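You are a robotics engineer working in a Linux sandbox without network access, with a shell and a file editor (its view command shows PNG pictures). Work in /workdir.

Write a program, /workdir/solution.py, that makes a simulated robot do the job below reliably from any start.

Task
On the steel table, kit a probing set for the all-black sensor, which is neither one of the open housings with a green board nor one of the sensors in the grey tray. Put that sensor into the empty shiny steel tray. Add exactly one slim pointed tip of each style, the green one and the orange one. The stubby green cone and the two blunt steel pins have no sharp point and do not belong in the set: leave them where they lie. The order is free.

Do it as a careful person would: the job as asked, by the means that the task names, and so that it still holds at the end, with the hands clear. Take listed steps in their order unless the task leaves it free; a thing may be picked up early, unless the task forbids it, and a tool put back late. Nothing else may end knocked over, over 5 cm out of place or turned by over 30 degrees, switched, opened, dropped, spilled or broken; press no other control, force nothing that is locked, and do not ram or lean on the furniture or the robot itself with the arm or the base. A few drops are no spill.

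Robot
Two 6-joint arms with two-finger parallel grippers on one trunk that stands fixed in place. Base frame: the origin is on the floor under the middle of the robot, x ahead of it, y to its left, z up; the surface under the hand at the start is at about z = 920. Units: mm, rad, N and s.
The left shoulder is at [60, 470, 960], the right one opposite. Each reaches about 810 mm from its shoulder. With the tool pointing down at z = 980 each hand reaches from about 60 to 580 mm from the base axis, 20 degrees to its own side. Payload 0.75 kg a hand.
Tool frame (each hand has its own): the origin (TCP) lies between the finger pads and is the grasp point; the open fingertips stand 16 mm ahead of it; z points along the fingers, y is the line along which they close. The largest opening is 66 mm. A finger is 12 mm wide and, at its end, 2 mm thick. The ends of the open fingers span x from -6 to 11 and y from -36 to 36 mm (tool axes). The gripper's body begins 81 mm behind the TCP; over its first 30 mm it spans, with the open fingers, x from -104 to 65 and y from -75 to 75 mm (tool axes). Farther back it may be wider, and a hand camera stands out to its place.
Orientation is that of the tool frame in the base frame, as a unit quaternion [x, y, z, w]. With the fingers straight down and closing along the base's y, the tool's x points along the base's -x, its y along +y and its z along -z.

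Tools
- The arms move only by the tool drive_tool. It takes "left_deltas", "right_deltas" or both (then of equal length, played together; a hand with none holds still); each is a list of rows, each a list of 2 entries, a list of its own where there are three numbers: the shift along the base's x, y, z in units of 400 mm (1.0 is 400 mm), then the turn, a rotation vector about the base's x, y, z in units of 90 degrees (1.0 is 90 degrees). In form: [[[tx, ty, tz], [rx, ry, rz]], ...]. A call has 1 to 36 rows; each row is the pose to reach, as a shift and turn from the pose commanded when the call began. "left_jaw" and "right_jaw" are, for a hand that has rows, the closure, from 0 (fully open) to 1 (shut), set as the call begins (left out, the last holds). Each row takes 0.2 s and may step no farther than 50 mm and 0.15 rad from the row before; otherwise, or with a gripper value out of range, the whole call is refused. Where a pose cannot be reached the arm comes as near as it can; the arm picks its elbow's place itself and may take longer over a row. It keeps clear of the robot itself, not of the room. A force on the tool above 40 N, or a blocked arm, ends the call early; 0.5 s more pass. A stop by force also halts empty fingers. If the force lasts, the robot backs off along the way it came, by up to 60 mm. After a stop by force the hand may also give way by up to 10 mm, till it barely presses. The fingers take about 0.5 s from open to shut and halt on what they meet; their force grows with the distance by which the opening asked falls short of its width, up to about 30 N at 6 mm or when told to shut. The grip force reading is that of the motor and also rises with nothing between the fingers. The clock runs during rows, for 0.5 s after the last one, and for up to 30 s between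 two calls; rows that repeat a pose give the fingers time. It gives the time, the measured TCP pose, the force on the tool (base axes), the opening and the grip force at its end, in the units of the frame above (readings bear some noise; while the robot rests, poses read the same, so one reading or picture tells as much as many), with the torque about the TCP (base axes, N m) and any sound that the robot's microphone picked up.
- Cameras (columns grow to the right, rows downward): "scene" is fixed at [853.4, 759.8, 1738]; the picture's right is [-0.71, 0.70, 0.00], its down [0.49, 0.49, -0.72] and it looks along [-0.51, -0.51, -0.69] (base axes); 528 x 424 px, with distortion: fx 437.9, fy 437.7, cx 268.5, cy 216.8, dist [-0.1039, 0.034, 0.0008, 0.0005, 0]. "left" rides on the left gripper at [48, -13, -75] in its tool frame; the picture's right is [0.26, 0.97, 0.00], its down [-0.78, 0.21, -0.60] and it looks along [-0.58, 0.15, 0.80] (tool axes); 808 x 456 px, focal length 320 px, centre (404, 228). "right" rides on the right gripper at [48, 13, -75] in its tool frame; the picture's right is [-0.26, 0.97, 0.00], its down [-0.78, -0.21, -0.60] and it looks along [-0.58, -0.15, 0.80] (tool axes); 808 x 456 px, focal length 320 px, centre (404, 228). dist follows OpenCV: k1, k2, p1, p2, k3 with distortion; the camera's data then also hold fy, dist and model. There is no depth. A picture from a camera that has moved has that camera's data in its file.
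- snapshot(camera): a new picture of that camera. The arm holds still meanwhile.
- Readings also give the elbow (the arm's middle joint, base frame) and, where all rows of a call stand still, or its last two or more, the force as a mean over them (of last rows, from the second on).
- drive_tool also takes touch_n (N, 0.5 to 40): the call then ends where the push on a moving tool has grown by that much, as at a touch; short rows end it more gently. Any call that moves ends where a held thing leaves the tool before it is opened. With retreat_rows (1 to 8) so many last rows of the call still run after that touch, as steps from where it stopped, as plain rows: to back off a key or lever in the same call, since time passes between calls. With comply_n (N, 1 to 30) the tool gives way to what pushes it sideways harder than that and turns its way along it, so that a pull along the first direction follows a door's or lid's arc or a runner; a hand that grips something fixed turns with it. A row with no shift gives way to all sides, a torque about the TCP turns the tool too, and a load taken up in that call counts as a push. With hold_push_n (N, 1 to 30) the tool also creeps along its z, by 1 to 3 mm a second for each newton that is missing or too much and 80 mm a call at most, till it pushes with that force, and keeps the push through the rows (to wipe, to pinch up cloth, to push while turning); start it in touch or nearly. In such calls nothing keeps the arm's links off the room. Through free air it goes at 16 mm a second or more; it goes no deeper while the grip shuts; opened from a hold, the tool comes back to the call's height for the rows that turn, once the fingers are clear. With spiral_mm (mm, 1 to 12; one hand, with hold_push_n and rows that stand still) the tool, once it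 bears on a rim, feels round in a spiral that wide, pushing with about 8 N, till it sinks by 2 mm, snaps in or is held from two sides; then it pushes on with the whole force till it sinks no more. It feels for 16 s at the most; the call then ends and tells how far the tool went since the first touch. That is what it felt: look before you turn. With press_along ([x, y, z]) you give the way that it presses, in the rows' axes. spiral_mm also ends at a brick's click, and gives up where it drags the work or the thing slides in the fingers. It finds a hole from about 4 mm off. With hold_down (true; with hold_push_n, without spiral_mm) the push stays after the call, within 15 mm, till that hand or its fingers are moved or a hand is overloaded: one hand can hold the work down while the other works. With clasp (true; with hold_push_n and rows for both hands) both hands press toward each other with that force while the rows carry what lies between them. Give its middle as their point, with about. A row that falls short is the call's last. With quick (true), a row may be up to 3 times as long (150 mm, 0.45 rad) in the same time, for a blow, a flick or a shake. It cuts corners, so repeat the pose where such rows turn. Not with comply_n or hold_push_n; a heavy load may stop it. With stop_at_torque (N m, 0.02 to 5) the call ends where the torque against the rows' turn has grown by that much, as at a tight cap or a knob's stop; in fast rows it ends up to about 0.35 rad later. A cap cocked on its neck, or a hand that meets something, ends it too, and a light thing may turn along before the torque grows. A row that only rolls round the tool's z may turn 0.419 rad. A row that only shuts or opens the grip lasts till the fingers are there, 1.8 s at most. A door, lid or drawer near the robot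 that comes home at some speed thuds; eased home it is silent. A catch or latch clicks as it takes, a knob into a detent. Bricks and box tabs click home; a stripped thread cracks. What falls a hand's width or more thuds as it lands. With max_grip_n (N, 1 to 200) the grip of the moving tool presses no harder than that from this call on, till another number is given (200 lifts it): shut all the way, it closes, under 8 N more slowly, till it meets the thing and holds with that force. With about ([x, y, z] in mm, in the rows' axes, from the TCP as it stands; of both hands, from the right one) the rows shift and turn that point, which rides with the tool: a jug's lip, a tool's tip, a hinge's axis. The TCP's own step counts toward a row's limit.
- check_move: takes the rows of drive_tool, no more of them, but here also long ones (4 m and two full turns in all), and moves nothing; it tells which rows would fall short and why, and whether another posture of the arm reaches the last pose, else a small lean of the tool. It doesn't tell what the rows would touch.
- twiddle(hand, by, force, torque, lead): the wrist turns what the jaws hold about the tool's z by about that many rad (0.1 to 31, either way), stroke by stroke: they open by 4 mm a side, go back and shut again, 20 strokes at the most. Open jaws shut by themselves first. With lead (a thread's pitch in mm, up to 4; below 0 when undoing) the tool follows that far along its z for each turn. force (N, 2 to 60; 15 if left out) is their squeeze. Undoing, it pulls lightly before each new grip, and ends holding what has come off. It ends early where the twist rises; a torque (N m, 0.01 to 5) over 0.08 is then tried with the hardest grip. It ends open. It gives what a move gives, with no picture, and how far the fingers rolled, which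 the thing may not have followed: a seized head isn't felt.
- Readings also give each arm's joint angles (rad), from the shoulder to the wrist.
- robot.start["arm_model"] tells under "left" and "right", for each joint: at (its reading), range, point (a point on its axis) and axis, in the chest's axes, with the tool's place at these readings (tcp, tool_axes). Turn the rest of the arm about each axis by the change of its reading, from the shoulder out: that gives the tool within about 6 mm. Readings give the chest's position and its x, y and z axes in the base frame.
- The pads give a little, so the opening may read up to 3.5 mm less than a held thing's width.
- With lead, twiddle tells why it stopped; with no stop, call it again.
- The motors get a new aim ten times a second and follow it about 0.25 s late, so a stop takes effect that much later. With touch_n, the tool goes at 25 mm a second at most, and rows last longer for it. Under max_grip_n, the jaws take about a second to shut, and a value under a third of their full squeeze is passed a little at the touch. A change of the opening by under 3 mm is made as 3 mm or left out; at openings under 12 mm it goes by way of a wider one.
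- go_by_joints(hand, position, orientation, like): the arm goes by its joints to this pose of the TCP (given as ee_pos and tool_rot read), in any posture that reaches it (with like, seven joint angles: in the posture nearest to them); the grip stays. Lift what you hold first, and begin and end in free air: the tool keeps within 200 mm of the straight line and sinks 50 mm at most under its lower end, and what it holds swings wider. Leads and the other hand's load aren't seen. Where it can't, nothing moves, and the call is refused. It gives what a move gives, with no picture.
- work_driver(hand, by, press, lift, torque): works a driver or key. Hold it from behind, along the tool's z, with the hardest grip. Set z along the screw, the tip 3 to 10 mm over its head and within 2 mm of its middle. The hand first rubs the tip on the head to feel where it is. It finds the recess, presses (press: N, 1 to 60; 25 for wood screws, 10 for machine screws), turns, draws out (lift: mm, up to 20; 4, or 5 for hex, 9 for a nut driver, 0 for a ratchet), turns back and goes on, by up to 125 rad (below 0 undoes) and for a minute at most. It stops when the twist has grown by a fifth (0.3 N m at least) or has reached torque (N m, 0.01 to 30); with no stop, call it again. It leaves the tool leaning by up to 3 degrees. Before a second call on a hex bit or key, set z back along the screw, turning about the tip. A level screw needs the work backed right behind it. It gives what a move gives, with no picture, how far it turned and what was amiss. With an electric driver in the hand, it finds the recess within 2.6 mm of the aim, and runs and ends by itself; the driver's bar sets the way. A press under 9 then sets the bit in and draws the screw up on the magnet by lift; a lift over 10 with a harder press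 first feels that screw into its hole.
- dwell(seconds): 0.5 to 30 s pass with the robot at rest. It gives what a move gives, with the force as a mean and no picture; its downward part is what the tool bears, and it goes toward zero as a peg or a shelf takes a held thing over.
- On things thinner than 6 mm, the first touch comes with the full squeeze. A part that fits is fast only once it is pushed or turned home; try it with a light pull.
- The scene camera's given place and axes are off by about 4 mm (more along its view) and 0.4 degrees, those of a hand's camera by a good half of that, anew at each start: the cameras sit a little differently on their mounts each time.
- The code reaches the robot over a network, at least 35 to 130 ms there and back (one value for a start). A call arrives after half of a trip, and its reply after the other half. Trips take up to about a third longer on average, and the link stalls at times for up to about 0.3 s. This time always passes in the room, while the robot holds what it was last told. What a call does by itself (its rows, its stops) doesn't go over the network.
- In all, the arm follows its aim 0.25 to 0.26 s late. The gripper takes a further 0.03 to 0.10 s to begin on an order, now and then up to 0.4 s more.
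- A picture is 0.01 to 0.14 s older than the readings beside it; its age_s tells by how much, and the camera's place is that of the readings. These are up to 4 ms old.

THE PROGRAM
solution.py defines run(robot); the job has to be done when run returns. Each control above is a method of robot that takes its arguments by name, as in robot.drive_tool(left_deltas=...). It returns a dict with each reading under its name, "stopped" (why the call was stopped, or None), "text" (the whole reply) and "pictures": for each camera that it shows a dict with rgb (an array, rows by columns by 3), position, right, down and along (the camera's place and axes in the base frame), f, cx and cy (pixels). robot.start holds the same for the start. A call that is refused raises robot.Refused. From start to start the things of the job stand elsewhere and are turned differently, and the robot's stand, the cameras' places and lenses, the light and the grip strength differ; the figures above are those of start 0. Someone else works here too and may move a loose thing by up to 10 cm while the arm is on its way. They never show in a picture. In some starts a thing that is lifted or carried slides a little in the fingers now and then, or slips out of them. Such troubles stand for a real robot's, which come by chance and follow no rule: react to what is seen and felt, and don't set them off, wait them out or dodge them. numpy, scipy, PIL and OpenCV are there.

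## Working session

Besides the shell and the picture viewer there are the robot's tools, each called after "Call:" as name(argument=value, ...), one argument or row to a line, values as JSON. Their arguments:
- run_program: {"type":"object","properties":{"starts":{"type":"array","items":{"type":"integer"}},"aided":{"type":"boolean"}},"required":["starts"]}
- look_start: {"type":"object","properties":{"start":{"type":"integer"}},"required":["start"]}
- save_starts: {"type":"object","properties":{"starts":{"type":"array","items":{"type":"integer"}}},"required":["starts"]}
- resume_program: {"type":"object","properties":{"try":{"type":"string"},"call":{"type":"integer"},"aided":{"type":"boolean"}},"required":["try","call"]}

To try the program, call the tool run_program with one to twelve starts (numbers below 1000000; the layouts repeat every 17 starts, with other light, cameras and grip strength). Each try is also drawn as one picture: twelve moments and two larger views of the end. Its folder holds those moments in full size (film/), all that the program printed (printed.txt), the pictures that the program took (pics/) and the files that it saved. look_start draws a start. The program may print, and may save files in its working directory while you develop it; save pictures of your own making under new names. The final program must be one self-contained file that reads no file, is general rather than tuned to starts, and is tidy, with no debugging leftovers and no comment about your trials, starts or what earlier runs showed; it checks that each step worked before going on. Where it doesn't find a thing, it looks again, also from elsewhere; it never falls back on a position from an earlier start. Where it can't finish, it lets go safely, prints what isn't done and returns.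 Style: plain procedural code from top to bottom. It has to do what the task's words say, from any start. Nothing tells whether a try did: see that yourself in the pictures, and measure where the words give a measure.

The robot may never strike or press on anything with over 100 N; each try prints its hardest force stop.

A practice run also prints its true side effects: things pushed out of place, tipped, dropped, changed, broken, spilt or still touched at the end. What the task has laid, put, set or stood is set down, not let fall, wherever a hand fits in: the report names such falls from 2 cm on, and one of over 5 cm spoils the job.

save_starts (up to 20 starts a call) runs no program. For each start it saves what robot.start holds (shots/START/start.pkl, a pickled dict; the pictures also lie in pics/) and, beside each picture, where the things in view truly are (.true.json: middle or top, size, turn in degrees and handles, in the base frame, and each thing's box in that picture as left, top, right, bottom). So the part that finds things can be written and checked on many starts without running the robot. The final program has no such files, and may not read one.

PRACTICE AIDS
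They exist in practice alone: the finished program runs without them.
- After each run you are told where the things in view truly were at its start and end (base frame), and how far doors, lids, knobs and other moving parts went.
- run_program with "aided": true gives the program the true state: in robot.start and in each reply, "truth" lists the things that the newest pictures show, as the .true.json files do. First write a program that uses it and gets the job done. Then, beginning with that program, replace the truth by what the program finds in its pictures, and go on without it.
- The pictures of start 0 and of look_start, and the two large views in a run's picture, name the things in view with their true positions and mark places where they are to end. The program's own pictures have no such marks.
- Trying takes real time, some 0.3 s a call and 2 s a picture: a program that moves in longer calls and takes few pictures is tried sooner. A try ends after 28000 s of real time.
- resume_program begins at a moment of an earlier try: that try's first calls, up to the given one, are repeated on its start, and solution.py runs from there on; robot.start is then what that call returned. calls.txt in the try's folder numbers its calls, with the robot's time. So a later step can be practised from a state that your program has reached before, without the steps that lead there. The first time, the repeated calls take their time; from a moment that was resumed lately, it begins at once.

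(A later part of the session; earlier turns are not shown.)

```bash
cd /workdir && ls && wc -l src/*.py && cat src/a_head.py src/b_see.py
```

```text
a.out
b.out
ba.py
build.py
dev.py
e1.py
fing.py
fits.pkl
kin.py
lib.py
m.py
m0.png
m1.png
m2.png
mont.py
old
pics
runs
shots
solution.py
src
start0
t1.out
t1.py
t10.py
t11.py
t12.py
t13.py
t14.py
t15.py
t16.py
t17.py
t18.py
t19.py
t1a.out
t1b.out
t2.py
t3.out
t3.py
t4.py
t5.py
t6.py
t7.py
t8.py
t9.py
z.png
z.py
z2.png
  120 src/a_head.py
  350 src/b_see.py
  191 src/c_move.py
  140 src/d_plan.py
  180 src/e_look.py
  169 src/f_task.py
   56 src/z_debug.py
 1206 total
"""Kit the all-black sensor and the green and the orange tip into the steel tray.

Things are found by fitting their shapes to the pictures: first in the scene camera, then ever
closer in the hand cameras, which also show how far each arm's readings are off. Each grasp and
each place in the tray is chosen for reach and clearance. Lengths are in mm, angles in rad.
A pose is a dict with 'pos' and 'rot'; a thing is a pose with a 'name'.
"""
import cv2
import numpy as np
from scipy.spatial import ConvexHull
from scipy.spatial.transform import Rotation

TABLE = 920.0
UP = np.array([0.0, 0.0, 1.0])
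KIT = ('sensor', 'green tip', 'orange tip')
TRAY_HALF = np.array([109.0, 89.0])
TRAY_HEIGHT, TRAY_FLOOR = 50.0, 4.0
BEAD, CREASE = 1.5, 2.2                     # half widths of the tray's rim and of its inner edges
TIP_RADIUS = 8.0
OPENING = 66.0
PAD = np.array([3.0, 0.0, 8.0])             # where the fingers hold a thing, in the tool frame


# ---------------------------------------------------------------- geometry and shapes

def turn(vector):
    return Rotation.from_rotvec(vector).as_matrix()


def turn_between(start, end):
    return Rotation.from_matrix(end @ start.T).as_rotvec()


def heading_of(vector):
    return np.arctan2(vector[..., 1], vector[..., 0])


def level_unit(heading):
    return np.array([np.cos(heading), np.sin(heading), 0.0])


def wrapped(angle):
    return (angle + np.pi) % (2 * np.pi) - np.pi


def uprighting(direction):
    """The least turn that stands a unit vector upright, as a rotation vector."""
    axis = np.cross(direction, UP)
    return axis / (np.linalg.norm(axis) + 1e-9) * np.arccos(np.clip(direction[2], -1, 1))


def placed(points, pose):
    return points @ pose['rot'].T + pose['pos']


def seen_from(points, pose):
    return (points - pose['pos']) @ pose['rot']


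def carried(thing, start, end):
    """A thing or pose after riding along with a frame that went from one pose to another."""
    return dict(thing, pos=placed(seen_from(thing['pos'], start), end), rot=end['rot'] @ start['rot'].T @ thing['rot'])


def shifted(pose, shift):
    return dict(pose, pos=pose['pos'] + shift)


def block(xs, ys, zs):
    return np.array([[x, y, z] for x in xs for y in ys for z in zs], float)


def ring(centre, radius, axis, count=16):
    """Points on a circle round the x, y or z axis (0, 1 or 2)."""
    angles = np.arange(count) * 2 * np.pi / count
    return np.roll(np.c_[0 * angles, np.cos(angles), np.sin(angles)], axis, 1) * radius + centre


# Shapes are lists of convex parts. The sensor's origin is under its port, a tip's in its hub.
SENSOR = [
    np.vstack([block((-20.5, 20.5), (-13, 47), (0, 30)), block((-18.5, 18.5), (-11, 45), (33.5,))]),
    block((-18, 18), (-47, -13), (1, 25.5)),
    np.vstack([ring([x, 14, z], 13, 2) for x in (-39, 39) for z in (0, 17)] + [block((-20, 20), (-11, 39), (0, 17))]),
    np.vstack([ring([0, 0, z], 9.7, 2) for z in (33, 47)]),
    np.vstack([ring([0, 0, z], 7.5, 2) for z in (47, 72.5)]),
]
TIP = [
    np.vstack([ring([x, 0, 0], radius, 0) for x, radius in ((-8.8, 7), (-7.8, 8), (7.8, 8), (8.8, 7))]),
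    np.vstack([ring([8.8, 0, 0], 6.1, 0), ring([36, 0, 0], 1, 0)]),
]
SHAPES = {'sensor': SENSOR, 'green tip': TIP, 'orange tip': TIP}
FINGER = [
    np.vstack([block((-2, 8), (0, 2), (16,)), block((-14, 22), (0, 21), (-58,))]),
    np.vstack([ring([18, y, -51], 11, 1, 8) for y in (2, 22)]),
    block((-21, 20), (2, 23), (-55, -75)),
]
HAND_BODY = [
    block((-22, 22), (-76, 76), (-72, -100)),
    np.vstack([block((55,), (-25, 25), (-71,)), block((20, 66), (-25, 25), (-83, -95))]),
    block((-104, -30), (-25, 25), (-90, -138)),
    block((-35, 35), (-35, 35), (-100, -200)),
]


def fingers(gap):
    return [(part + [0, gap / 2, 0]) * [1, side, 1] for side in (-1, 1) for part in FINGER]


def parts_of(thing):
    return [placed(part, thing) for part in SHAPES[thing['name']]]


def swollen(parts, by):
    return [(part[:, None] + block(*[(-by, by)] * 3)).reshape(-1, 3) for part in parts]


def in_tray(tray, thing):
    """Whether a thing lies wholly between the tray's walls, down on its floor."""
    corners = seen_from(np.vstack(parts_of(thing)), tray)
    return (np.abs(corners[:, :2]) < TRAY_HALF + 6).all() and corners[:, 2].min() < 20

# ---------------------------------------------------------------- pictures

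def project(view, points):
    local = (points - view['pos']) @ view['axes'].T
    x, y = np.moveaxis(local[..., :2] / np.maximum(local[..., 2:], 2.0), -1, 0)
    if view['dist'].any():
        k1, k2, p1, p2, k3 = view['dist']
        r = np.minimum(x * x + y * y, 2.0)
        grow = 1 + k1 * r + k2 * r ** 2 + k3 * r ** 3
        x, y = x * grow + 2 * p1 * x * y + p2 * (r + 2 * x * x), y * grow + p1 * (r + 2 * y * y) + 2 * p2 * x * y
    return np.stack([x, y], -1) * view['focal'] + view['centre']


def back_project(view, pixels, height):
    """Where the rays through these pixels meet the level plane at this height."""
    flat = (np.asarray(pixels, float).reshape(-1, 1, 2) - view['centre']) / view['focal']
    rays = np.c_[cv2.undistortPoints(flat, np.eye(3), view['dist'])[:, 0], np.ones(len(flat))] @ view['axes']
    return view['pos'] + rays * (height - view['pos'][2]) / np.minimum(rays[:, 2:], -1e-3)


def pixels_per_mm(view, point):
    return view['focal'][0] / max((point - view['pos']) @ view['axes'][2], 30)


def sample(image, pixels):
    flat = pixels.astype(np.float32).reshape(len(pixels), -1, 2)
    return cv2.remap(image, flat, None, cv2.INTER_LINEAR).reshape(pixels.shape[:-1] + image.shape[2:])


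def paint(view, parts):
    """The mask of the pixels that these convex parts cover."""
    mask = np.zeros(view['rgb'].shape[:2], np.uint8)
    for part in parts:
        pixels = np.clip(project(view, part), -20000, 20000)
        cv2.fillConvexPoly(mask, cv2.convexHull(np.round(pixels * 8).astype(np.int32)), 1, shift=3)
    return mask


def make_view(picture, hidden, tilt_doubt, height_doubt):
    """A picture with its camera and the layers that the fits use; `hidden` parts mask it.

    The doubts say how far the camera's tilt and height may be off.
    """
    view = dict(rgb=picture['rgb'], pos=np.array(picture['position'], float),
                axes=np.array([picture['right'], picture['down'], picture['along']], float),
                focal=np.array([picture['f'], picture.get('fy', picture['f'])]),
                centre=np.array([picture['cx'], picture['cy']]) - 0.5,
                dist=np.array(picture.get('dist', np.zeros(5)), float), tilt_doubt=tilt_doubt, height_doubt=height_doubt)
    clear = 1 - cv2.dilate(paint(view, hidden), np.ones((7, 7)))
    clear[:3], clear[-3:], clear[:, :3], clear[:, -3:] = 0, 0, 0, 0
    view['clear'] = clear.astype(np.float32)
    rgb = cv2.GaussianBlur(picture['rgb'].astype(np.float32), (0, 0), 0.7)
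    grey = rgb.mean(2)
    steel = (clear > 0) & (grey > np.percentile(grey[clear > 0], 45)) & (grey < 235)
    white = np.median(rgb[steel], 0) if steel.any() else np.ones(3)
    red, green, blue = np.moveaxis(rgb * np.float32(white.mean() / white), 2, 0)
    floor = 0.25 * np.float32(white.mean())
    view['dark'] = -np.log(grey + floor / 2)
    view['vivid'] = np.ptp([red, green, blue], axis=0) / (6 * floor)
    view['green'] = np.clip(np.minimum(green - red, 1.3 * (green - blue)) / (green + floor), 0, 1)
    view['orange'] = np.clip(np.minimum(1.2 * (red - green), 4 * (green - blue)) / (red + floor), 0, 1)
    return view


def slopes(layer, blur):
    smooth = cv2.GaussianBlur(layer, (0, 0), blur)
    return np.dstack([cv2.Sobel(smooth, cv2.CV_32F, 1, 0), cv2.Sobel(smooth, cv2.CV_32F, 0, 1)]) / 8


# ---------------------------------------------------------------- fitting shapes to edges

# The layer in which a thing's edges show, and the slope of a faint edge there.
EDGES = {'tray': ('dark', 0.015), 'sensor': ('dark', 0.04), 'green tip': ('vivid', 0.02), 'orange tip': ('vivid', 0.02)}


def outline(view, parts, count=160):
    """Points on the silhouette of convex parts, with their outward normals in the picture."""
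    hulls = []
    for part in parts:
        pixels = project(view, part)
        order = cv2.convexHull(pixels.astype(np.float32), returnPoints=False).ravel()
        sides = np.roll(pixels[order], -1, 0) - pixels[order]
        lengths = np.linalg.norm(sides, axis=1) + 1e-9
        hulls.append((part[order], pixels[order], lengths, sides[:, ::-1] * [1, -1] / lengths[:, None]))
    spacing = sum(hull[2].sum() for hull in hulls) / (2 * count)
    points, normals = [], []
    for corners, _, lengths, outward in hulls:
        ends = np.cumsum(lengths)
        along = np.arange(spacing / 2, ends[-1], spacing)
        side = np.searchsorted(ends, along)
        share = ((ends[side] - along) / lengths[side])[:, None]
        points.append(corners[side] * share + np.roll(corners, -1, 0)[side] * (1 - share))
        normals.append(outward[side])
    points, normals = np.vstack(points), np.vstack(normals)
    beyond = project(view, points) + 0.7 * normals
    free = np.ones(len(points), bool)
    for _, pixels, _, outward in hulls:
        free &= (beyond @ outward.T - (pixels * outward).sum(1)).max(1) > 0
    return points[free], normals[free]


def tray_edges(view, tray):
    """Points and normals on both flanks of the tray's bright rim and of the dark creases that are in sight."""
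    eye = (view['pos'] - tray['pos']) @ tray['rot']
    corners = np.array([[1, 1], [-1, 1], [-1, -1], [1, -1], [1, 1]]) * TRAY_HALF
    lines = [(np.r_[a, 0], np.r_[a, TRAY_HEIGHT], 4, 0.5) for a in corners[:4]]
    for a, b in zip(corners, corners[1:]):
        foot = 0 if eye[:2] @ (a + b) > (a + b) @ (a + b) / 2 else TRAY_FLOOR / 2
        lines.append((np.r_[a, foot], np.r_[b, foot], 16, CREASE))
        lines.append((np.r_[a, TRAY_HEIGHT], np.r_[b, TRAY_HEIGHT], 20, -BEAD))
    points = np.vstack([np.linspace(a, b, count + 2)[1:-1] for a, b, count, _ in lines])
    ways = np.vstack([np.tile(b - a, (count, 1)) for a, b, count, _ in lines])
    widths = np.concatenate([np.full(count, width) for _, _, count, width in lines])[:, None]
    at_rim = points + (eye - points) * (TRAY_HEIGHT - points[:, 2:]) / np.maximum(eye[2] - points[:, 2:], 1)
    seen = (np.abs(at_rim[:, :2]) < TRAY_HALF + 0.01).all(1)
    seen |= ((np.abs(points[:, :2]) > TRAY_HALF - 0.01) & (eye[:2] * np.sign(points[:, :2]) > TRAY_HALF)).any(1)
    across = np.cross(ways, points - eye)
    across /= np.linalg.norm(across, axis=1)[:, None]
    sides = project(view, placed(points + ways / 200, tray)) - project(view, placed(points, tray))
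    normals = sides[:, ::-1] * [1, -1] / (np.linalg.norm(sides, axis=1)[:, None] + 1e-9)
    flanks = [placed(points + side * widths * across, tray)[seen] for side in (1, -1)]
    return np.vstack(flanks), np.vstack([normals[seen], -normals[seen]])


def edges_of(view, thing):
    """The edge points of a thing that lie in the clear part of a picture, and their share of all."""
    if thing['name'] == 'tray':
        points, normals = tray_edges(view, thing)
    else:
        points, normals = outline(view, parts_of(thing))
    clear = sample(view['clear'], project(view, points)) > 0.99
    return points[clear], normals[clear], clear.mean()


def edge_evidence(view, thing, pixels, normals, offsets):
    """How much the picture looks like this thing's edge at each offset along each normal (0 to 1)."""
    layer, faint = EDGES[thing['name']]
    if 'slopes ' + layer not in view:
        view['slopes ' + layer] = slopes(view[layer], 0.6) * view['clear'][..., None]
    slope = sample(view['slopes ' + layer], pixels[:, None] + offsets[:, None] * normals[:, None])
    size = np.linalg.norm(slope, axis=2) + 1e-6
    agree = np.maximum(-(slope * normals[:, None]).sum(2) / size, 0)
    return agree ** 6 * size / (size + faint)


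def fit(view, thing, reach, prior):
    """Move a thing till its edges lie on the picture's, seeking `reach` mm far at first.

    `prior(thing)` gives the rows and misses that say what is known of its pose beforehand.
    The result holds its score (0 to 1) and the share of its outline that was in sight.
    """
    thing = dict(thing, score=0.0, share=0.0)
    scale = pixels_per_mm(view, thing['pos'])
    for width in np.geomspace(max(reach * scale, 3.0), 1.5, 9):
        points, normals, _ = edges_of(view, thing)
        if len(points) < 20:
            return thing
        pixels = project(view, points)
        offsets = np.arange(-np.ceil(1.5 * width), np.ceil(1.5 * width) + 0.1, 0.5)
        evidence = edge_evidence(view, thing, pixels, normals, offsets) ** 3
        slope = np.stack([((project(view, points + step) - pixels) * normals).sum(1) for step in np.eye(3)], 1)
        rows = np.c_[slope, np.cross(points - thing['pos'], slope)]
        known, miss = prior(thing)
        change = np.zeros(6)
        for narrow in (0.7, 0.55, 0.4):
            near = evidence * np.exp(-0.5 * ((offsets - (rows @ change)[:, None]) / (narrow * width)) ** 2)
            total = near.sum(1) + 1e-9
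            weight = total / (total + 0.1) * 0.12 / (max(0.25 * width, 0.6) ** 2 + (0.5 * scale) ** 2)
            change = np.linalg.solve(rows.T * weight @ rows + known.T @ known + np.diag([1e-4] * 3 + [0.1] * 3),
                                     rows.T * weight @ (near @ offsets / total) + known.T @ miss)
        thing['pos'], thing['rot'] = thing['pos'] + change[:3], turn(change[3:]) @ thing['rot']
    points, normals, thing['share'] = edges_of(view, thing)
    if len(points) >= 20:
        evidence = edge_evidence(view, thing, project(view, points), normals, np.linspace(-1, 1, 9) * max(1.5, scale))
        thing['score'] = evidence.max(1).mean()
    return thing


def resting(view, height, known=None):
    """The prior of a thing that rests level with its origin at this height, and near its known pose if it has one."""
    def prior(thing):
        normal, sight = thing['rot'][:, 2], view['pos'] - thing['pos']
        rows = np.array([[0, 0, 0, 0, 1, 0], [0, 0, 0, -1, 0, 0], np.r_[-normal, np.cross(normal, sight)]])
        miss = np.r_[-normal[:2], view['pos'][2] - height - normal @ sight]
        doubt = [view['tilt_doubt'], view['tilt_doubt'], view['height_doubt']]
        if known is not None:
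            rows = np.vstack([rows, np.eye(6)[[0, 1, 5]]])
            miss = np.r_[miss, (known['pos'] - thing['pos'])[:2], turn_between(thing['rot'], known['rot'])[2]]
            doubt += [20, 20, 0.15]
        return rows / np.c_[doubt], miss / doubt
    return prior


# ---------------------------------------------------------------- finding the things

def top_view(view, layer, height, centre, radius, cell):
    """A layer seen from above on a level plane: its values, where they are clear, and their places."""
    steps = np.arange(-radius, radius + 1, cell)
    places = np.dstack(np.meshgrid(centre[0] + steps, centre[1] + steps, [height]))
    pixels = project(view, places)
    blur = max(0.4 * cell * pixels_per_mm(view, np.r_[centre[:2], height]), 0.3)
    ahead = (places - view['pos']) @ view['axes'][2] > 20
    return sample(cv2.GaussianBlur(view[layer], (0, 0), blur), pixels), ahead * sample(view['clear'], pixels), places


def peaks(scores, apart, count):
    """The indices of the highest local maxima of a map."""
    rows, cols = np.nonzero((scores >= cv2.dilate(scores, np.ones((apart, apart)))) & (scores > 0))
    order = np.argsort(-scores[rows, cols])[:count]
    return list(zip(rows[order], cols[order]))


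def dark_spots(view, centre, radius, count):
    """Places where something of the sensor's size is darker than what lies round it."""
    dark, clear, places = top_view(view, 'dark', TABLE + 20, centre, radius + 80, 4.0)
    inner, outer = (cv2.GaussianBlur(np.dstack([dark * clear, clear]), (0, 0), blur) for blur in (5, 14))
    contrast = inner[..., 0] / (inner[..., 1] + 1e-4) - outer[..., 0] / (outer[..., 1] + 1e-4)
    contrast *= (inner[..., 1] > 0.4) & (np.abs(places[..., :2] - centre[:2]).max(2) <= radius)
    return [places[cell] for cell in peaks(np.float32(contrast - 0.03), 15, count)]


def swung(view, thing, spin):
    """A thing turned about the camera."""
    return dict(thing, pos=view['pos'] + turn(spin) @ (thing['pos'] - view['pos']), rot=turn(spin) @ thing['rot'])


def sweep(view, guesses, slack, count):
    """Swing each guess up to `slack` mm across the line of sight; returns those that meet the most edges."""
    name, sight = guesses[0]['name'], guesses[0]['pos'] - view['pos']
    layer, faint = EDGES[name]
    order = 2 if name == 'tray' else 1
    slope = -slopes(view[layer], 0.8) @ np.complex64([1, 1j]) * view['clear']
    field = (slope / (np.abs(slope) + 1e-6)) ** order * np.abs(slope) / (np.abs(slope) + faint)
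    pitch = max(slack / 10, 2.5)
    field = cv2.GaussianBlur(np.dstack([field.real, field.imag]), (0, 0), 0.8 * pitch * pixels_per_mm(view, guesses[0]['pos']))
    steps = np.arange(-slack, slack + 0.1, pitch) / np.linalg.norm(sight)
    spins = np.dstack(np.meshgrid(steps, steps)).reshape(-1, 2) @ np.linalg.svd(sight[None])[2][1:]
    swings = turn(spins)
    ranked = []
    for guess in guesses:
        points, normals, _ = edges_of(view, guess)
        if len(points) < 20:
            continue
        wanted = (normals[::2] @ [1, 1j]) ** order
        seen = sample(field, project(view, (points[::2] - view['pos']) @ swings.transpose(0, 2, 1) + view['pos']))
        scores = (seen[..., 0] @ wanted.real + seen[..., 1] @ wanted.imag) / (len(wanted) + 10)
        ranked += [(scores.reshape(len(steps), -1)[cell], guess, spins.reshape(len(steps), -1, 3)[cell])
                   for cell in peaks(np.float32(scores.reshape(len(steps), -1)), 5, 2)]
    return [swung(view, guess, spin) for _, guess, spin in sorted(ranked, key=lambda entry: -entry[0])[:count]]


def track(view, thing):
    """Matches of a thing whose pose is known but for the camera's error."""
    sight = thing['pos'] - view['pos']
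    distance = np.linalg.norm(sight)
    guesses = [swung(view, thing, sight / distance * view['tilt_doubt'] * k) for k in (-2, -1, 0, 1, 2)]
    guesses = sweep(view, guesses, 14 + 2 * view['tilt_doubt'] * distance, 4) + [thing]
    return [fit(view, guess, 7, resting(view, thing['pos'][2], thing)) for guess in guesses]


def find_trays(view, centre, radius):
    """Matches of the tray within this radius: its rim is sought from above, then all is fitted."""
    cell, border = 3.0, 50
    dark, clear, places = top_view(view, 'dark', TABLE + TRAY_HEIGHT, centre, radius + border * cell, cell)
    slope = slopes(dark, 0.6)
    size = np.linalg.norm(slope, axis=2) + 1e-6
    clear = cv2.erode(np.float32(clear > 0.99), np.ones((3, 3)))
    slack = 3 + 2 * int(view['tilt_doubt'] > 0.04)
    span = len(dark) - 2 * border
    headings = np.radians(np.arange(0, 180, 3))
    scores = np.zeros((len(headings), span, span), np.float32)
    for index, heading in enumerate(headings):
        for axis in (0, 1):
            across, along = (level_unit(heading + k * np.pi / 2)[:2] for k in (axis, axis + 1))
            evidence = (slope @ np.float32(across) / size) ** 8 * size / (size + 0.03)
            evidence = np.where(clear, cv2.dilate(evidence, np.ones((slack, slack))), np.float32(0.15))
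            for side in (-1, 1):
                line = side * TRAY_HALF[axis] * across + np.outer(np.linspace(-0.95, 0.95, 16), along) * TRAY_HALF[1 - axis]
                cells = border + np.round(line / cell).astype(int)
                scores[index] += np.sqrt(sum(evidence[y:y + span, x:x + span] for x, y in cells) / 16)
    trays = []
    for row, col in peaks(scores.max(0), 5, 5):
        guess = dict(name='tray', pos=np.r_[places[row + border, col + border, :2], TABLE],
                     rot=turn(UP * headings[scores[:, row, col].argmax()]))
        trays.append(fit(view, guess, 3 + slack, resting(view, TABLE)))
    return trays


def find_sensors(view, centre, radius):
    """Matches of the sensor's shape, standing on its base, within this radius."""
    sensors = []
    for spot in dark_spots(view, centre, radius, 2 + int(radius / 50)):
        rots = [turn(UP * heading) for heading in np.radians(np.arange(0, 360, 12))]
        guesses = [dict(name='sensor', rot=rot, pos=np.r_[spot[:2], TABLE] - 8 * rot[:, 1]) for rot in rots]
        sensors += [fit(view, guess, 6, resting(view, TABLE)) for guess in sweep(view, guesses, 28, 3)]
    return [sensor for sensor in sensors if np.abs(sensor['pos'] - centre)[:2].max() < radius + 20]


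def find_tips(view, name, centre, radius, height, known=None):
    """Matches of a slim tip of this colour that lies at this height, scored by how well they cover the colour."""
    layer = view[name.split()[0]] * view['clear']
    _, labels, stats, middles = cv2.connectedComponentsWithStats(np.uint8(layer > 0.15))
    tips = []
    whole = (stats[:, :2] > 3).all(1) & (stats[:, :2] + stats[:, 2:4] < np.subtract(layer.shape[::-1], 3)).all(1)
    for label in np.flatnonzero(whole & (stats[:, cv2.CC_STAT_AREA] >= 8)):
        spot = back_project(view, middles[label], height)[0]
        area = stats[label, cv2.CC_STAT_AREA] / pixels_per_mm(view, spot) ** 2
        if np.linalg.norm((spot - centre)[:2]) > radius or not 60 < area < 2500:
            continue
        colour = np.percentile(layer[labels == label], 75)
        blobs = [(labels == label) & (layer > share * colour) for share in (0.45, 0.65)]
        spot = back_project(view, np.argwhere(blobs[1]).mean(0)[::-1], height)[0]
        rots = [turn(UP * heading) for heading in np.radians(np.arange(0, 360, 15))]
        guesses = [dict(name=name, rot=rot, pos=spot - 6 * rot[:, 0]) for rot in rots]
        guesses = sorted(guesses, key=lambda guess: -overlap(view, guess, blobs))[:3]
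        if known is not None:
            guesses.append(dict(known, pos=spot - 6 * known['rot'][:, 0]))
        for guess in guesses:
            tip = fit(view, guess, 4, resting(view, height))
            as_before = known is not None and tip['rot'][:, 0] @ known['rot'][:, 0] > 0.9
            tips.append(dict(tip, score=overlap(view, tip, blobs) * min(1, colour / 0.3) + 0.05 * as_before))
    return tips


def cover(view, thing):
    """The mask of the clear pixels that a thing covers."""
    return (paint(view, parts_of(thing)) > 0) & (view['clear'] > 0)


def overlap(view, thing, blobs):
    """The best intersection over union of a thing's picture with one of these masks."""
    shape = cover(view, thing)
    return max(np.count_nonzero(shape & blob) / max(np.count_nonzero(shape | blob), 1) for blob in blobs)


def all_black(view, thing):
    """Whether a thing's picture is much darker than what lies round it and shows no green board."""
    shape = cover(view, thing)
    around = (cv2.dilate(np.uint8(shape), np.ones((15, 15))) > shape) & (view['clear'] > 0)
    darker = np.percentile(view['dark'][shape], 70) - np.percentile(view['dark'][around], 30)
    thing['darker'], thing['green'] = darker, (view['green'][shape] > 0.12).mean()  # DEBUG
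    return darker > 0.3 and (view['green'][shape] > 0.12).mean() < 0.05


def best_of(view, matches, least_score, least_share):
    """The best of the matches that convince, or None."""
    good = [match for match in matches if match['score'] >= least_score and match['share'] >= least_share
            and (match['name'] != 'sensor' or all_black(view, match))]
    return max(good, key=lambda match: match['score'] * min(1, 0.5 + match['share']) * match.get('credit', 1), default=None)
```

```bash
cd /workdir && cat src/c_move.py src/d_plan.py
```

```text
# ---------------------------------------------------------------- the arms

JOINTS = [0, 1, 3, 4, 5, 6]                 # the six real joints among the seven readings
REACH = 572.0                               # from shoulder to wrist; beyond it friction trips the force stop
HAND_LENGTH = 200.0
LAG = np.array([[-3, -47, -14, -2, -7, -4], [3, -6, 4, 2, 4, 4]]) / 1000    # aim minus angle, going down and up


def forward(arm, joints):
    """The tool's place, its axes and its Jacobian at these joint angles."""
    rot, shift, axes, points = np.eye(3), np.zeros(3), [], []
    for axis, point, step in zip(arm['axes'], arm['points'], turn(arm['axes'] * (joints - arm['zero'])[:, None])):
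        axes.append(rot @ axis)
        points.append(rot @ point + shift)
        shift = shift + rot @ (point - step @ point)
        rot = rot @ step
    pos = rot @ arm['home']['pos'] + shift
    return pos, rot @ arm['home']['rot'], np.c_[np.cross(axes, pos - np.array(points)), axes].T


def inverse(arm, pos, rot, joints):
    """The joint angles near the given ones that bring the tool nearest to a pose."""
    weight = np.repeat([1.0, HAND_LENGTH], 3)
    for _ in range(40):
        at, facing, jacobian = forward(arm, joints)
        miss = weight * np.r_[pos - at, turn_between(facing, rot)]
        if np.linalg.norm(miss) < 0.05:
            break
        jacobian = jacobian * weight[:, None]
        step = np.linalg.solve(jacobian.T @ jacobian + 25 * np.eye(6), jacobian.T @ miss)
        joints = np.clip(joints + step / max(1, np.abs(step).max() / 0.4), *arm['range'].T)
    return joints


def posture(arm, pos, rot):
    """The joint angles, elbow up, for a pose as the arm reads it."""
    bearing = heading_of(pos - HAND_LENGTH * rot[:, 2] - arm['shoulder'])
    return inverse(arm, pos, rot, np.array([bearing, 0.5, 1.2, 0, 1.3, wrapped(bearing - heading_of(rot[:, 1]) + np.pi / 2)]))


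def make_arm(start, hand):
    """An arm's state. 'shift' and 'twist' turn its readings into the pose that the cameras show."""
    model, chest = start['arm_model'][hand], np.array(start['chest position'])
    axes, points = np.array(model['axis'])[JOINTS], np.array(model['point'])[JOINTS] + chest
    home = dict(pos=np.array(model['tcp']) + chest, rot=Rotation.from_matrix(np.transpose(model['tool_axes'])).as_matrix())
    arm = dict(hand=hand, axes=axes / np.linalg.norm(axes, axis=1)[:, None], points=points, shoulder=points[1],
               zero=np.array(model['at'])[JOINTS], range=np.array(model['range'])[JOINTS], home=home, lag=LAG.copy(),
               shift=np.zeros(3), twist=np.eye(3), aligned=False, parked=False, holds=None)
    note(arm, start)
    guess_aim(arm)
    arm['eye'] = seen_from(np.array(start['pictures'][hand]['position']), arm)
    arm['gaze'] = np.array(start['pictures'][hand]['along']) @ arm['rot']
    return arm


def note(arm, reply):
    """Take over the readings of a reply."""
    hand = arm['hand']
    arm['pos'], arm['rot'] = np.array(reply[hand + '_ee_pos']), Rotation.from_quat(reply[hand + '_tool_rot']).as_matrix()
    arm['joints'] = inverse(arm, arm['pos'], arm['rot'], np.array(reply[hand + '_joint angles'])[JOINTS])
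    arm['gap'] = reply[hand + '_finger_gap']


def sag(arm, pos):
    """How far each joint stays behind its aim with the tool at this place, going down and going up."""
    return arm['lag'] * [1, np.linalg.norm((pos - arm['shoulder'])[:2]) / 500, 1, 1, 1, 1]


def guess_aim(arm):
    """Take the joints' aims to be what holds the arm where it is; the next moves will show the rest."""
    arm['aim'], arm['guessed'] = arm['joints'] + sag(arm, arm['pos']).mean(0), np.ones(6, bool)


def tool(arm):
    return dict(pos=arm['pos'] + arm['shift'], rot=arm['twist'] @ arm['rot'])


def attitude(heading, lean=0.0):
    """Fingers down, leaning toward a heading, with the camera behind them."""
    return turn(UP * heading) @ turn([0, -lean, 0]) @ np.diag([-1.0, 1.0, -1.0])


def bearing_of(arm, point):
    return heading_of(point - arm['shoulder'])


def stretch(arm, pos, rot):
    """The distance from shoulder to wrist with the tool at one place or at many."""
    return np.linalg.norm(pos - arm['shift'] - HAND_LENGTH * rot[:, 2] @ arm['twist'] - arm['shoulder'], axis=-1)


def within_reach(arm, pose):
    """The pose, leaning outward and at last drawn in as far as the arm needs it."""
    outward = level_unit(bearing_of(arm, pose['pos']))
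    pos, rot = pose['pos'], pose['rot']
    while stretch(arm, pos, rot) > REACH + 10 and np.linalg.norm(pos - pose['pos']) < 400:
        if rot[2, 2] < -0.6:
            rot = turn(0.02 * np.cross(outward, UP)) @ rot
        else:
            pos = pos - 3 * outward
    return dict(pos=pos, rot=rot)


def play(robot, arm, aims, **options):
    """Send the poses of a run of joint aims as rows; returns whether they ran to their end."""
    poses = [forward(arm, arm['aim'])[:2]]
    for aim in aims:
        (pos, rot), (end, facing) = poses[-1], forward(arm, aim)[:2]
        spin = turn_between(rot, facing)
        count = int(max(np.linalg.norm(end - pos) / 48, np.linalg.norm(spin) / 0.145)) + 1
        poses += [(pos + share * (end - pos), turn(share * spin) @ rot) for share in np.arange(1, count + 1) / count]
    for first in range(0, len(poses) - 1, 20):
        pos, rot = poses[first]
        rows = [[((end - pos) / 400).tolist(), (turn_between(rot, facing) / (np.pi / 2)).tolist()]
                for end, facing in poses[first + 1:first + 21]]
        try:
            reply = robot.drive_tool(**{arm['hand'] + '_deltas': rows + rows[-1:]}, **options)
        except robot.Refused as refusal:
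            reply = dict(stopped=str(refusal))
        if reply['stopped']:
            print('STOP', arm['hand'], reply['stopped'], '|', reply.get('text', '')[:900])  # DEBUG
            note(arm, robot.dwell(seconds=1.0))
            guess_aim(arm)
            return False
        note(arm, reply)
        debug_reply(arm, reply)  # DEBUG
    arm['aim'] = aims[-1]
    return True


def learn_lag(arm, start, run):
    """After a free move, correct the lag or the guessed aim of each joint that ended with a clear run."""
    for joint in np.flatnonzero((np.abs(run) > 0.015) & ((arm['joints'] - start) * np.sign(run) > 0.008)):
        side = int(run[joint] > 0)
        surplus = arm['aim'][joint] - arm['joints'][joint] - sag(arm, arm['pos'])[side, joint]
        if arm['guessed'][joint]:
            arm['aim'][joint] -= surplus
            arm['guessed'][joint] = False
        else:
            arm['lag'][side, joint] += 0.5 * np.clip(surplus, -0.02, 0.02)


def drive(robot, arm, pose, step=30.0, touching=False):
    """Move the tool straight to a pose, aiming each joint ahead by its lag; returns whether it ran to its end."""
    pos, rot = pose['pos'] - arm['shift'], arm['twist'].T @ pose['rot']
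    start, end = arm['joints'], posture(arm, pos, rot)
    if np.linalg.norm(forward(arm, end)[0] - pos) > 10:
        print('   UNREACHABLE', pose['pos'].round())  # DEBUG
        return False
    count = int(max(np.linalg.norm(pos - arm['pos']) / step, np.abs(end - start).max() / 0.09)) + 3
    joints, lag, run, aims = start, arm['aim'] - start, np.zeros(6), []
    for share in np.sin(np.arange(1, count + 1) / count * np.pi / 2) ** 2:
        at = arm['pos'] + share * (pos - arm['pos'])
        change = inverse(arm, at, forward(arm, start + share * (end - start))[1], joints) - joints
        run = np.where(change * run > 0, run + change, change)
        down, up = sag(arm, at)
        missing = np.where(change > 0, up, down) - lag
        lag = lag + missing * np.minimum(np.abs(change) / 0.003, 1) * ((missing * change > 0) | (np.abs(run) > 0.03))
        joints = joints + change
        aims.append(joints + lag)
    arm['parked'] = False
    entry = dict(hand=arm['hand'], start=start, aim=arm['aim'].copy(), aims=aims, end=end, run=run, touching=touching, lag=arm['lag'].copy(), guessed=arm['guessed'].copy(), holds=arm['holds'] and arm['holds']['name'])  # DEBUG
    if not play(robot, arm, aims):
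        return False
    print('   move', arm['hand'][0], count, pose['pos'].round(), 'miss', (arm['pos'] - pos).round(1), np.degrees(turn_between(rot, arm['rot'])).round(1), 'stretch', stretch(arm, **{k: pose[k] for k in ('pos', 'rot')}).round(), 'gap', arm['gap'])  # DEBUG
    DBG['moves'].append(dict(entry, got=arm['joints'], pos=arm['pos'], want=pos, shoulder=arm['shoulder']))  # DEBUG
    if not touching:
        learn_lag(arm, start, run)
    return True


def set_fingers(robot, arm, gap):
    if abs(arm['gap'] - gap) > 3 or gap == 0:
        play(robot, arm, [arm['aim']] * 3, **{arm['hand'] + '_jaw': float(1 - gap / OPENING)})


def rise(robot, arm, height):
    """Lift the tool to at least this height."""
    pose = tool(arm)
    if pose['pos'][2] < height - 8:
        return drive(robot, arm, within_reach(arm, shifted(pose, UP * (height - pose['pos'][2]))), 20)
    return True


def park(robot, arm):
    """Take the hand up and to its own side, clear of the work and of the scene camera's view."""
    if not arm['parked']:
        rise(robot, arm, TABLE + 150)
        drive(robot, arm, dict(pos=arm['shoulder'] + [270, 0, 150], rot=attitude(0)))
        arm['parked'] = True

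# ---------------------------------------------------------------- choosing grasps and places

# Where each thing is pinched, in its own frame: the middle and the axis of a round part,
# the opening with which the fingers come, and the openings at which they hold it.
TIP_GRIP = dict(point=np.zeros(3), axis=0, opening=38.0, held=(10.5, 24.0), stand_off=np.array([0, 0, 45.0]))
GRIPS = {'sensor': dict(point=np.array([0, 0, 63.0]), axis=2, opening=48.0, held=(8.0, 23.0), stand_off=np.array([-32, 0, 72.0])),
         'green tip': TIP_GRIP, 'orange tip': TIP_GRIP}
SENSOR_LEAN = 0.58                          # lets the arm reach the sensor and the tray alike
RELEASE = 32.0                              # the opening that lets go


def grip_point(thing):
    return placed(GRIPS[thing['name']]['point'], thing)


def faces_of(parts):
    return [np.unique(ConvexHull(part).equations.round(3), axis=0) for part in parts]


def clearance(faces, points):
    """About the least distance of the points from convex parts; below 0 where one is inside."""
    return min((points @ planes[:, :3].T + planes[:, 3]).max(1).min() for planes in faces)


def obstacles(things, but):
    """Points on the tray's walls and all through the other things."""
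    corners = np.array([[1, 1], [-1, 1], [-1, -1], [1, -1], [1, 1]]) * TRAY_HALF
    rim = np.vstack([np.linspace(a, b, 30) for a, b in zip(corners, corners[1:])])
    points = [placed(np.c_[rim, np.full(len(rim), z)], things['tray']) for z in (12, 32, TRAY_HEIGHT + BEAD)]
    for name in KIT:
        if name != but and things[name] is not None:
            for part in parts_of(things[name]):
                points += [part, (part + np.roll(part, len(part) // 2 + 1, 0)) / 2, (part + np.roll(part, 1, 0)) / 2]
    return np.vstack(points)


def strain(arm, pos, rot):
    """The cost of a stretched or cramped arm and of a wrist near the end of its roll."""
    length = stretch(arm, pos, rot)
    roll = np.abs(wrapped(bearing_of(arm, pos) - heading_of(rot[:, 1]) + np.pi / 2))
    return ((np.maximum(length - REACH + 12, 0) / 12) ** 2 + 100 * (length > REACH + 26) + 100 * (length < 200)
            + 0.3 * roll ** 2 + 100 * (roll > 2.6))


def crowding(room, wanted):
    """The cost of having less room than is wanted."""
    return 10 * np.maximum(1 - room / wanted, 0) ** 2 + 100 * (room < 1)


def cheapest(options, more_cost):
    """Of (cost, pose) options the one that is cheapest with a further cost added, or None if all are too dear."""
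    best, least = None, 60.0
    for cost, pose in sorted(options, key=lambda option: option[0])[:3000]:
        if cost >= least:
            break
        cost += more_cost(pose)
        if cost < least:
            best, least = dict(pose, cost=cost), cost
    return best


def plan_grasp(arm, things, name):
    """The tool's pose for pinching a thing, reached along the fingers; None if this arm has none."""
    thing, grip = things[name], GRIPS[name]
    axis, point = thing['rot'][:, grip['axis']], grip_point(thing)
    upright = axis[2] > 0.7
    options = []
    for lean in np.arange(0.02, 0.9, 0.08):
        for heading in np.radians(np.arange(0, 360, 10 if lean > 0.05 else 360)):
            along = attitude(heading, lean)[:, 2]
            across = np.cross(axis, along)
            across /= np.linalg.norm(across) + 1e-9
            for skew in [0] if upright else np.add.outer((0, np.pi), (0, -0.15, 0.15, -0.3, 0.3)).ravel():
                closing = turn(along * skew) @ across
                rot = np.c_[np.cross(closing, along), closing, along]
                pos = point - rot @ PAD
                cost = ((lean - SENSOR_LEAN * upright) / 0.25) ** 2 + (closing[2] / 0.08) ** 2 + (np.sin(skew) / 0.18) ** 2
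                options.append((cost + strain(arm, pos, rot), dict(pos=pos, rot=rot)))
    hand = faces_of(fingers(grip['opening']) + HAND_BODY)
    points = obstacles(things, name)

    def more_cost(pose):
        near = seen_from(points, pose)
        room = min(clearance(hand, near + back * grip['stand_off']) for back in (0, 0.4, 0.8, 1.2))
        return crowding(room, 14) + crowding(placed(np.vstack(HAND_BODY), pose)[:, 2].min() - TABLE, 35)
    return cheapest(options, more_cost)


def plan_place(arm, things, name, opening):
    """The tool's pose for setting the held thing on the tray's floor; None if this arm finds no room."""
    tray, shape = things['tray'], [placed(part, arm['holds']) for part in SHAPES[name]]
    corners = np.vstack(shape)
    spots = block(np.arange(-90, 91, 9), np.arange(-72, 73, 9), (0,))
    wanted, stiffness = (26, 0.04) if name == 'sensor' else (22, 0.15)
    options = []
    for tilt in (0, -0.08, 0.08, -0.16, 0.16, -0.28, 0.28):
        for heading in np.radians(np.arange(0, 360, 15)):
            rot = turn(UP * heading) @ arm['level'] @ turn([0, tilt, 0])
            reaches = corners @ rot.T @ tray['rot']
            room = np.minimum(TRAY_HALF - spots[:, :2] - reaches[:, :2].max(0),
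                              TRAY_HALF + spots[:, :2] + reaches[:, :2].min(0)).min(1)
            places = placed(spots, tray) + UP * (TRAY_FLOOR - reaches[:, 2].min())
            costs = (crowding(room, wanted) + strain(arm, places, rot) + (tilt / stiffness) ** 2
                     + 0.02 * np.linalg.norm(places - arm['shoulder'], axis=1) - 8)
            options += [(cost, dict(pos=pos, rot=rot)) for cost, pos in zip(costs, places) if cost < 60]
    hand, load = faces_of(fingers(opening) + HAND_BODY), faces_of(shape)
    points = obstacles(things, name)

    def more_cost(pose):
        near = seen_from(points, pose)
        return crowding(clearance(hand, near), 18) + crowding(clearance(load, near), 20)
    return cheapest(options, more_cost)


def hang(arm, rot):
    """How far the fingers, or what they hold, reach below the tool when it faces this way."""
    parts = fingers(arm['gap']) + (parts_of(arm['holds']) if arm['holds'] else [])
    return -(np.vstack(parts) @ rot[2]).min()


def safe_height(arm, things, pose):
    """The height at which the tool passes over all that lies on its way to a pose."""
    start, tops = tool(arm), [TABLE + 35]
    if things['tray'] is not None:
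        points = obstacles(things, arm['holds'] and arm['holds']['name'])
        way = np.linspace(start['pos'], pose['pos'], 20)
        apart = np.linalg.norm(points[:, None, :2] - way[:, :2], axis=2).min(1)
        tops += list(points[apart < np.where(points[:, 2] > TABLE + 55, 60, 110), 2])
    return max(tops) + 26 + max(hang(arm, start['rot']), hang(arm, pose['rot']))


def travel(job, arm, pose):
    """Go to a pose over whatever is in the way; returns whether nothing stopped the arm."""
    robot, pose = job['robot'], within_reach(arm, pose)
    height = safe_height(arm, job['things'], pose)
    if not rise(robot, arm, height):
        return False
    above = within_reach(arm, shifted(pose, UP * (height - pose['pos'][2])))
    return (pose['pos'][2] > height - 8 or drive(robot, arm, above)) and drive(robot, arm, pose)
```

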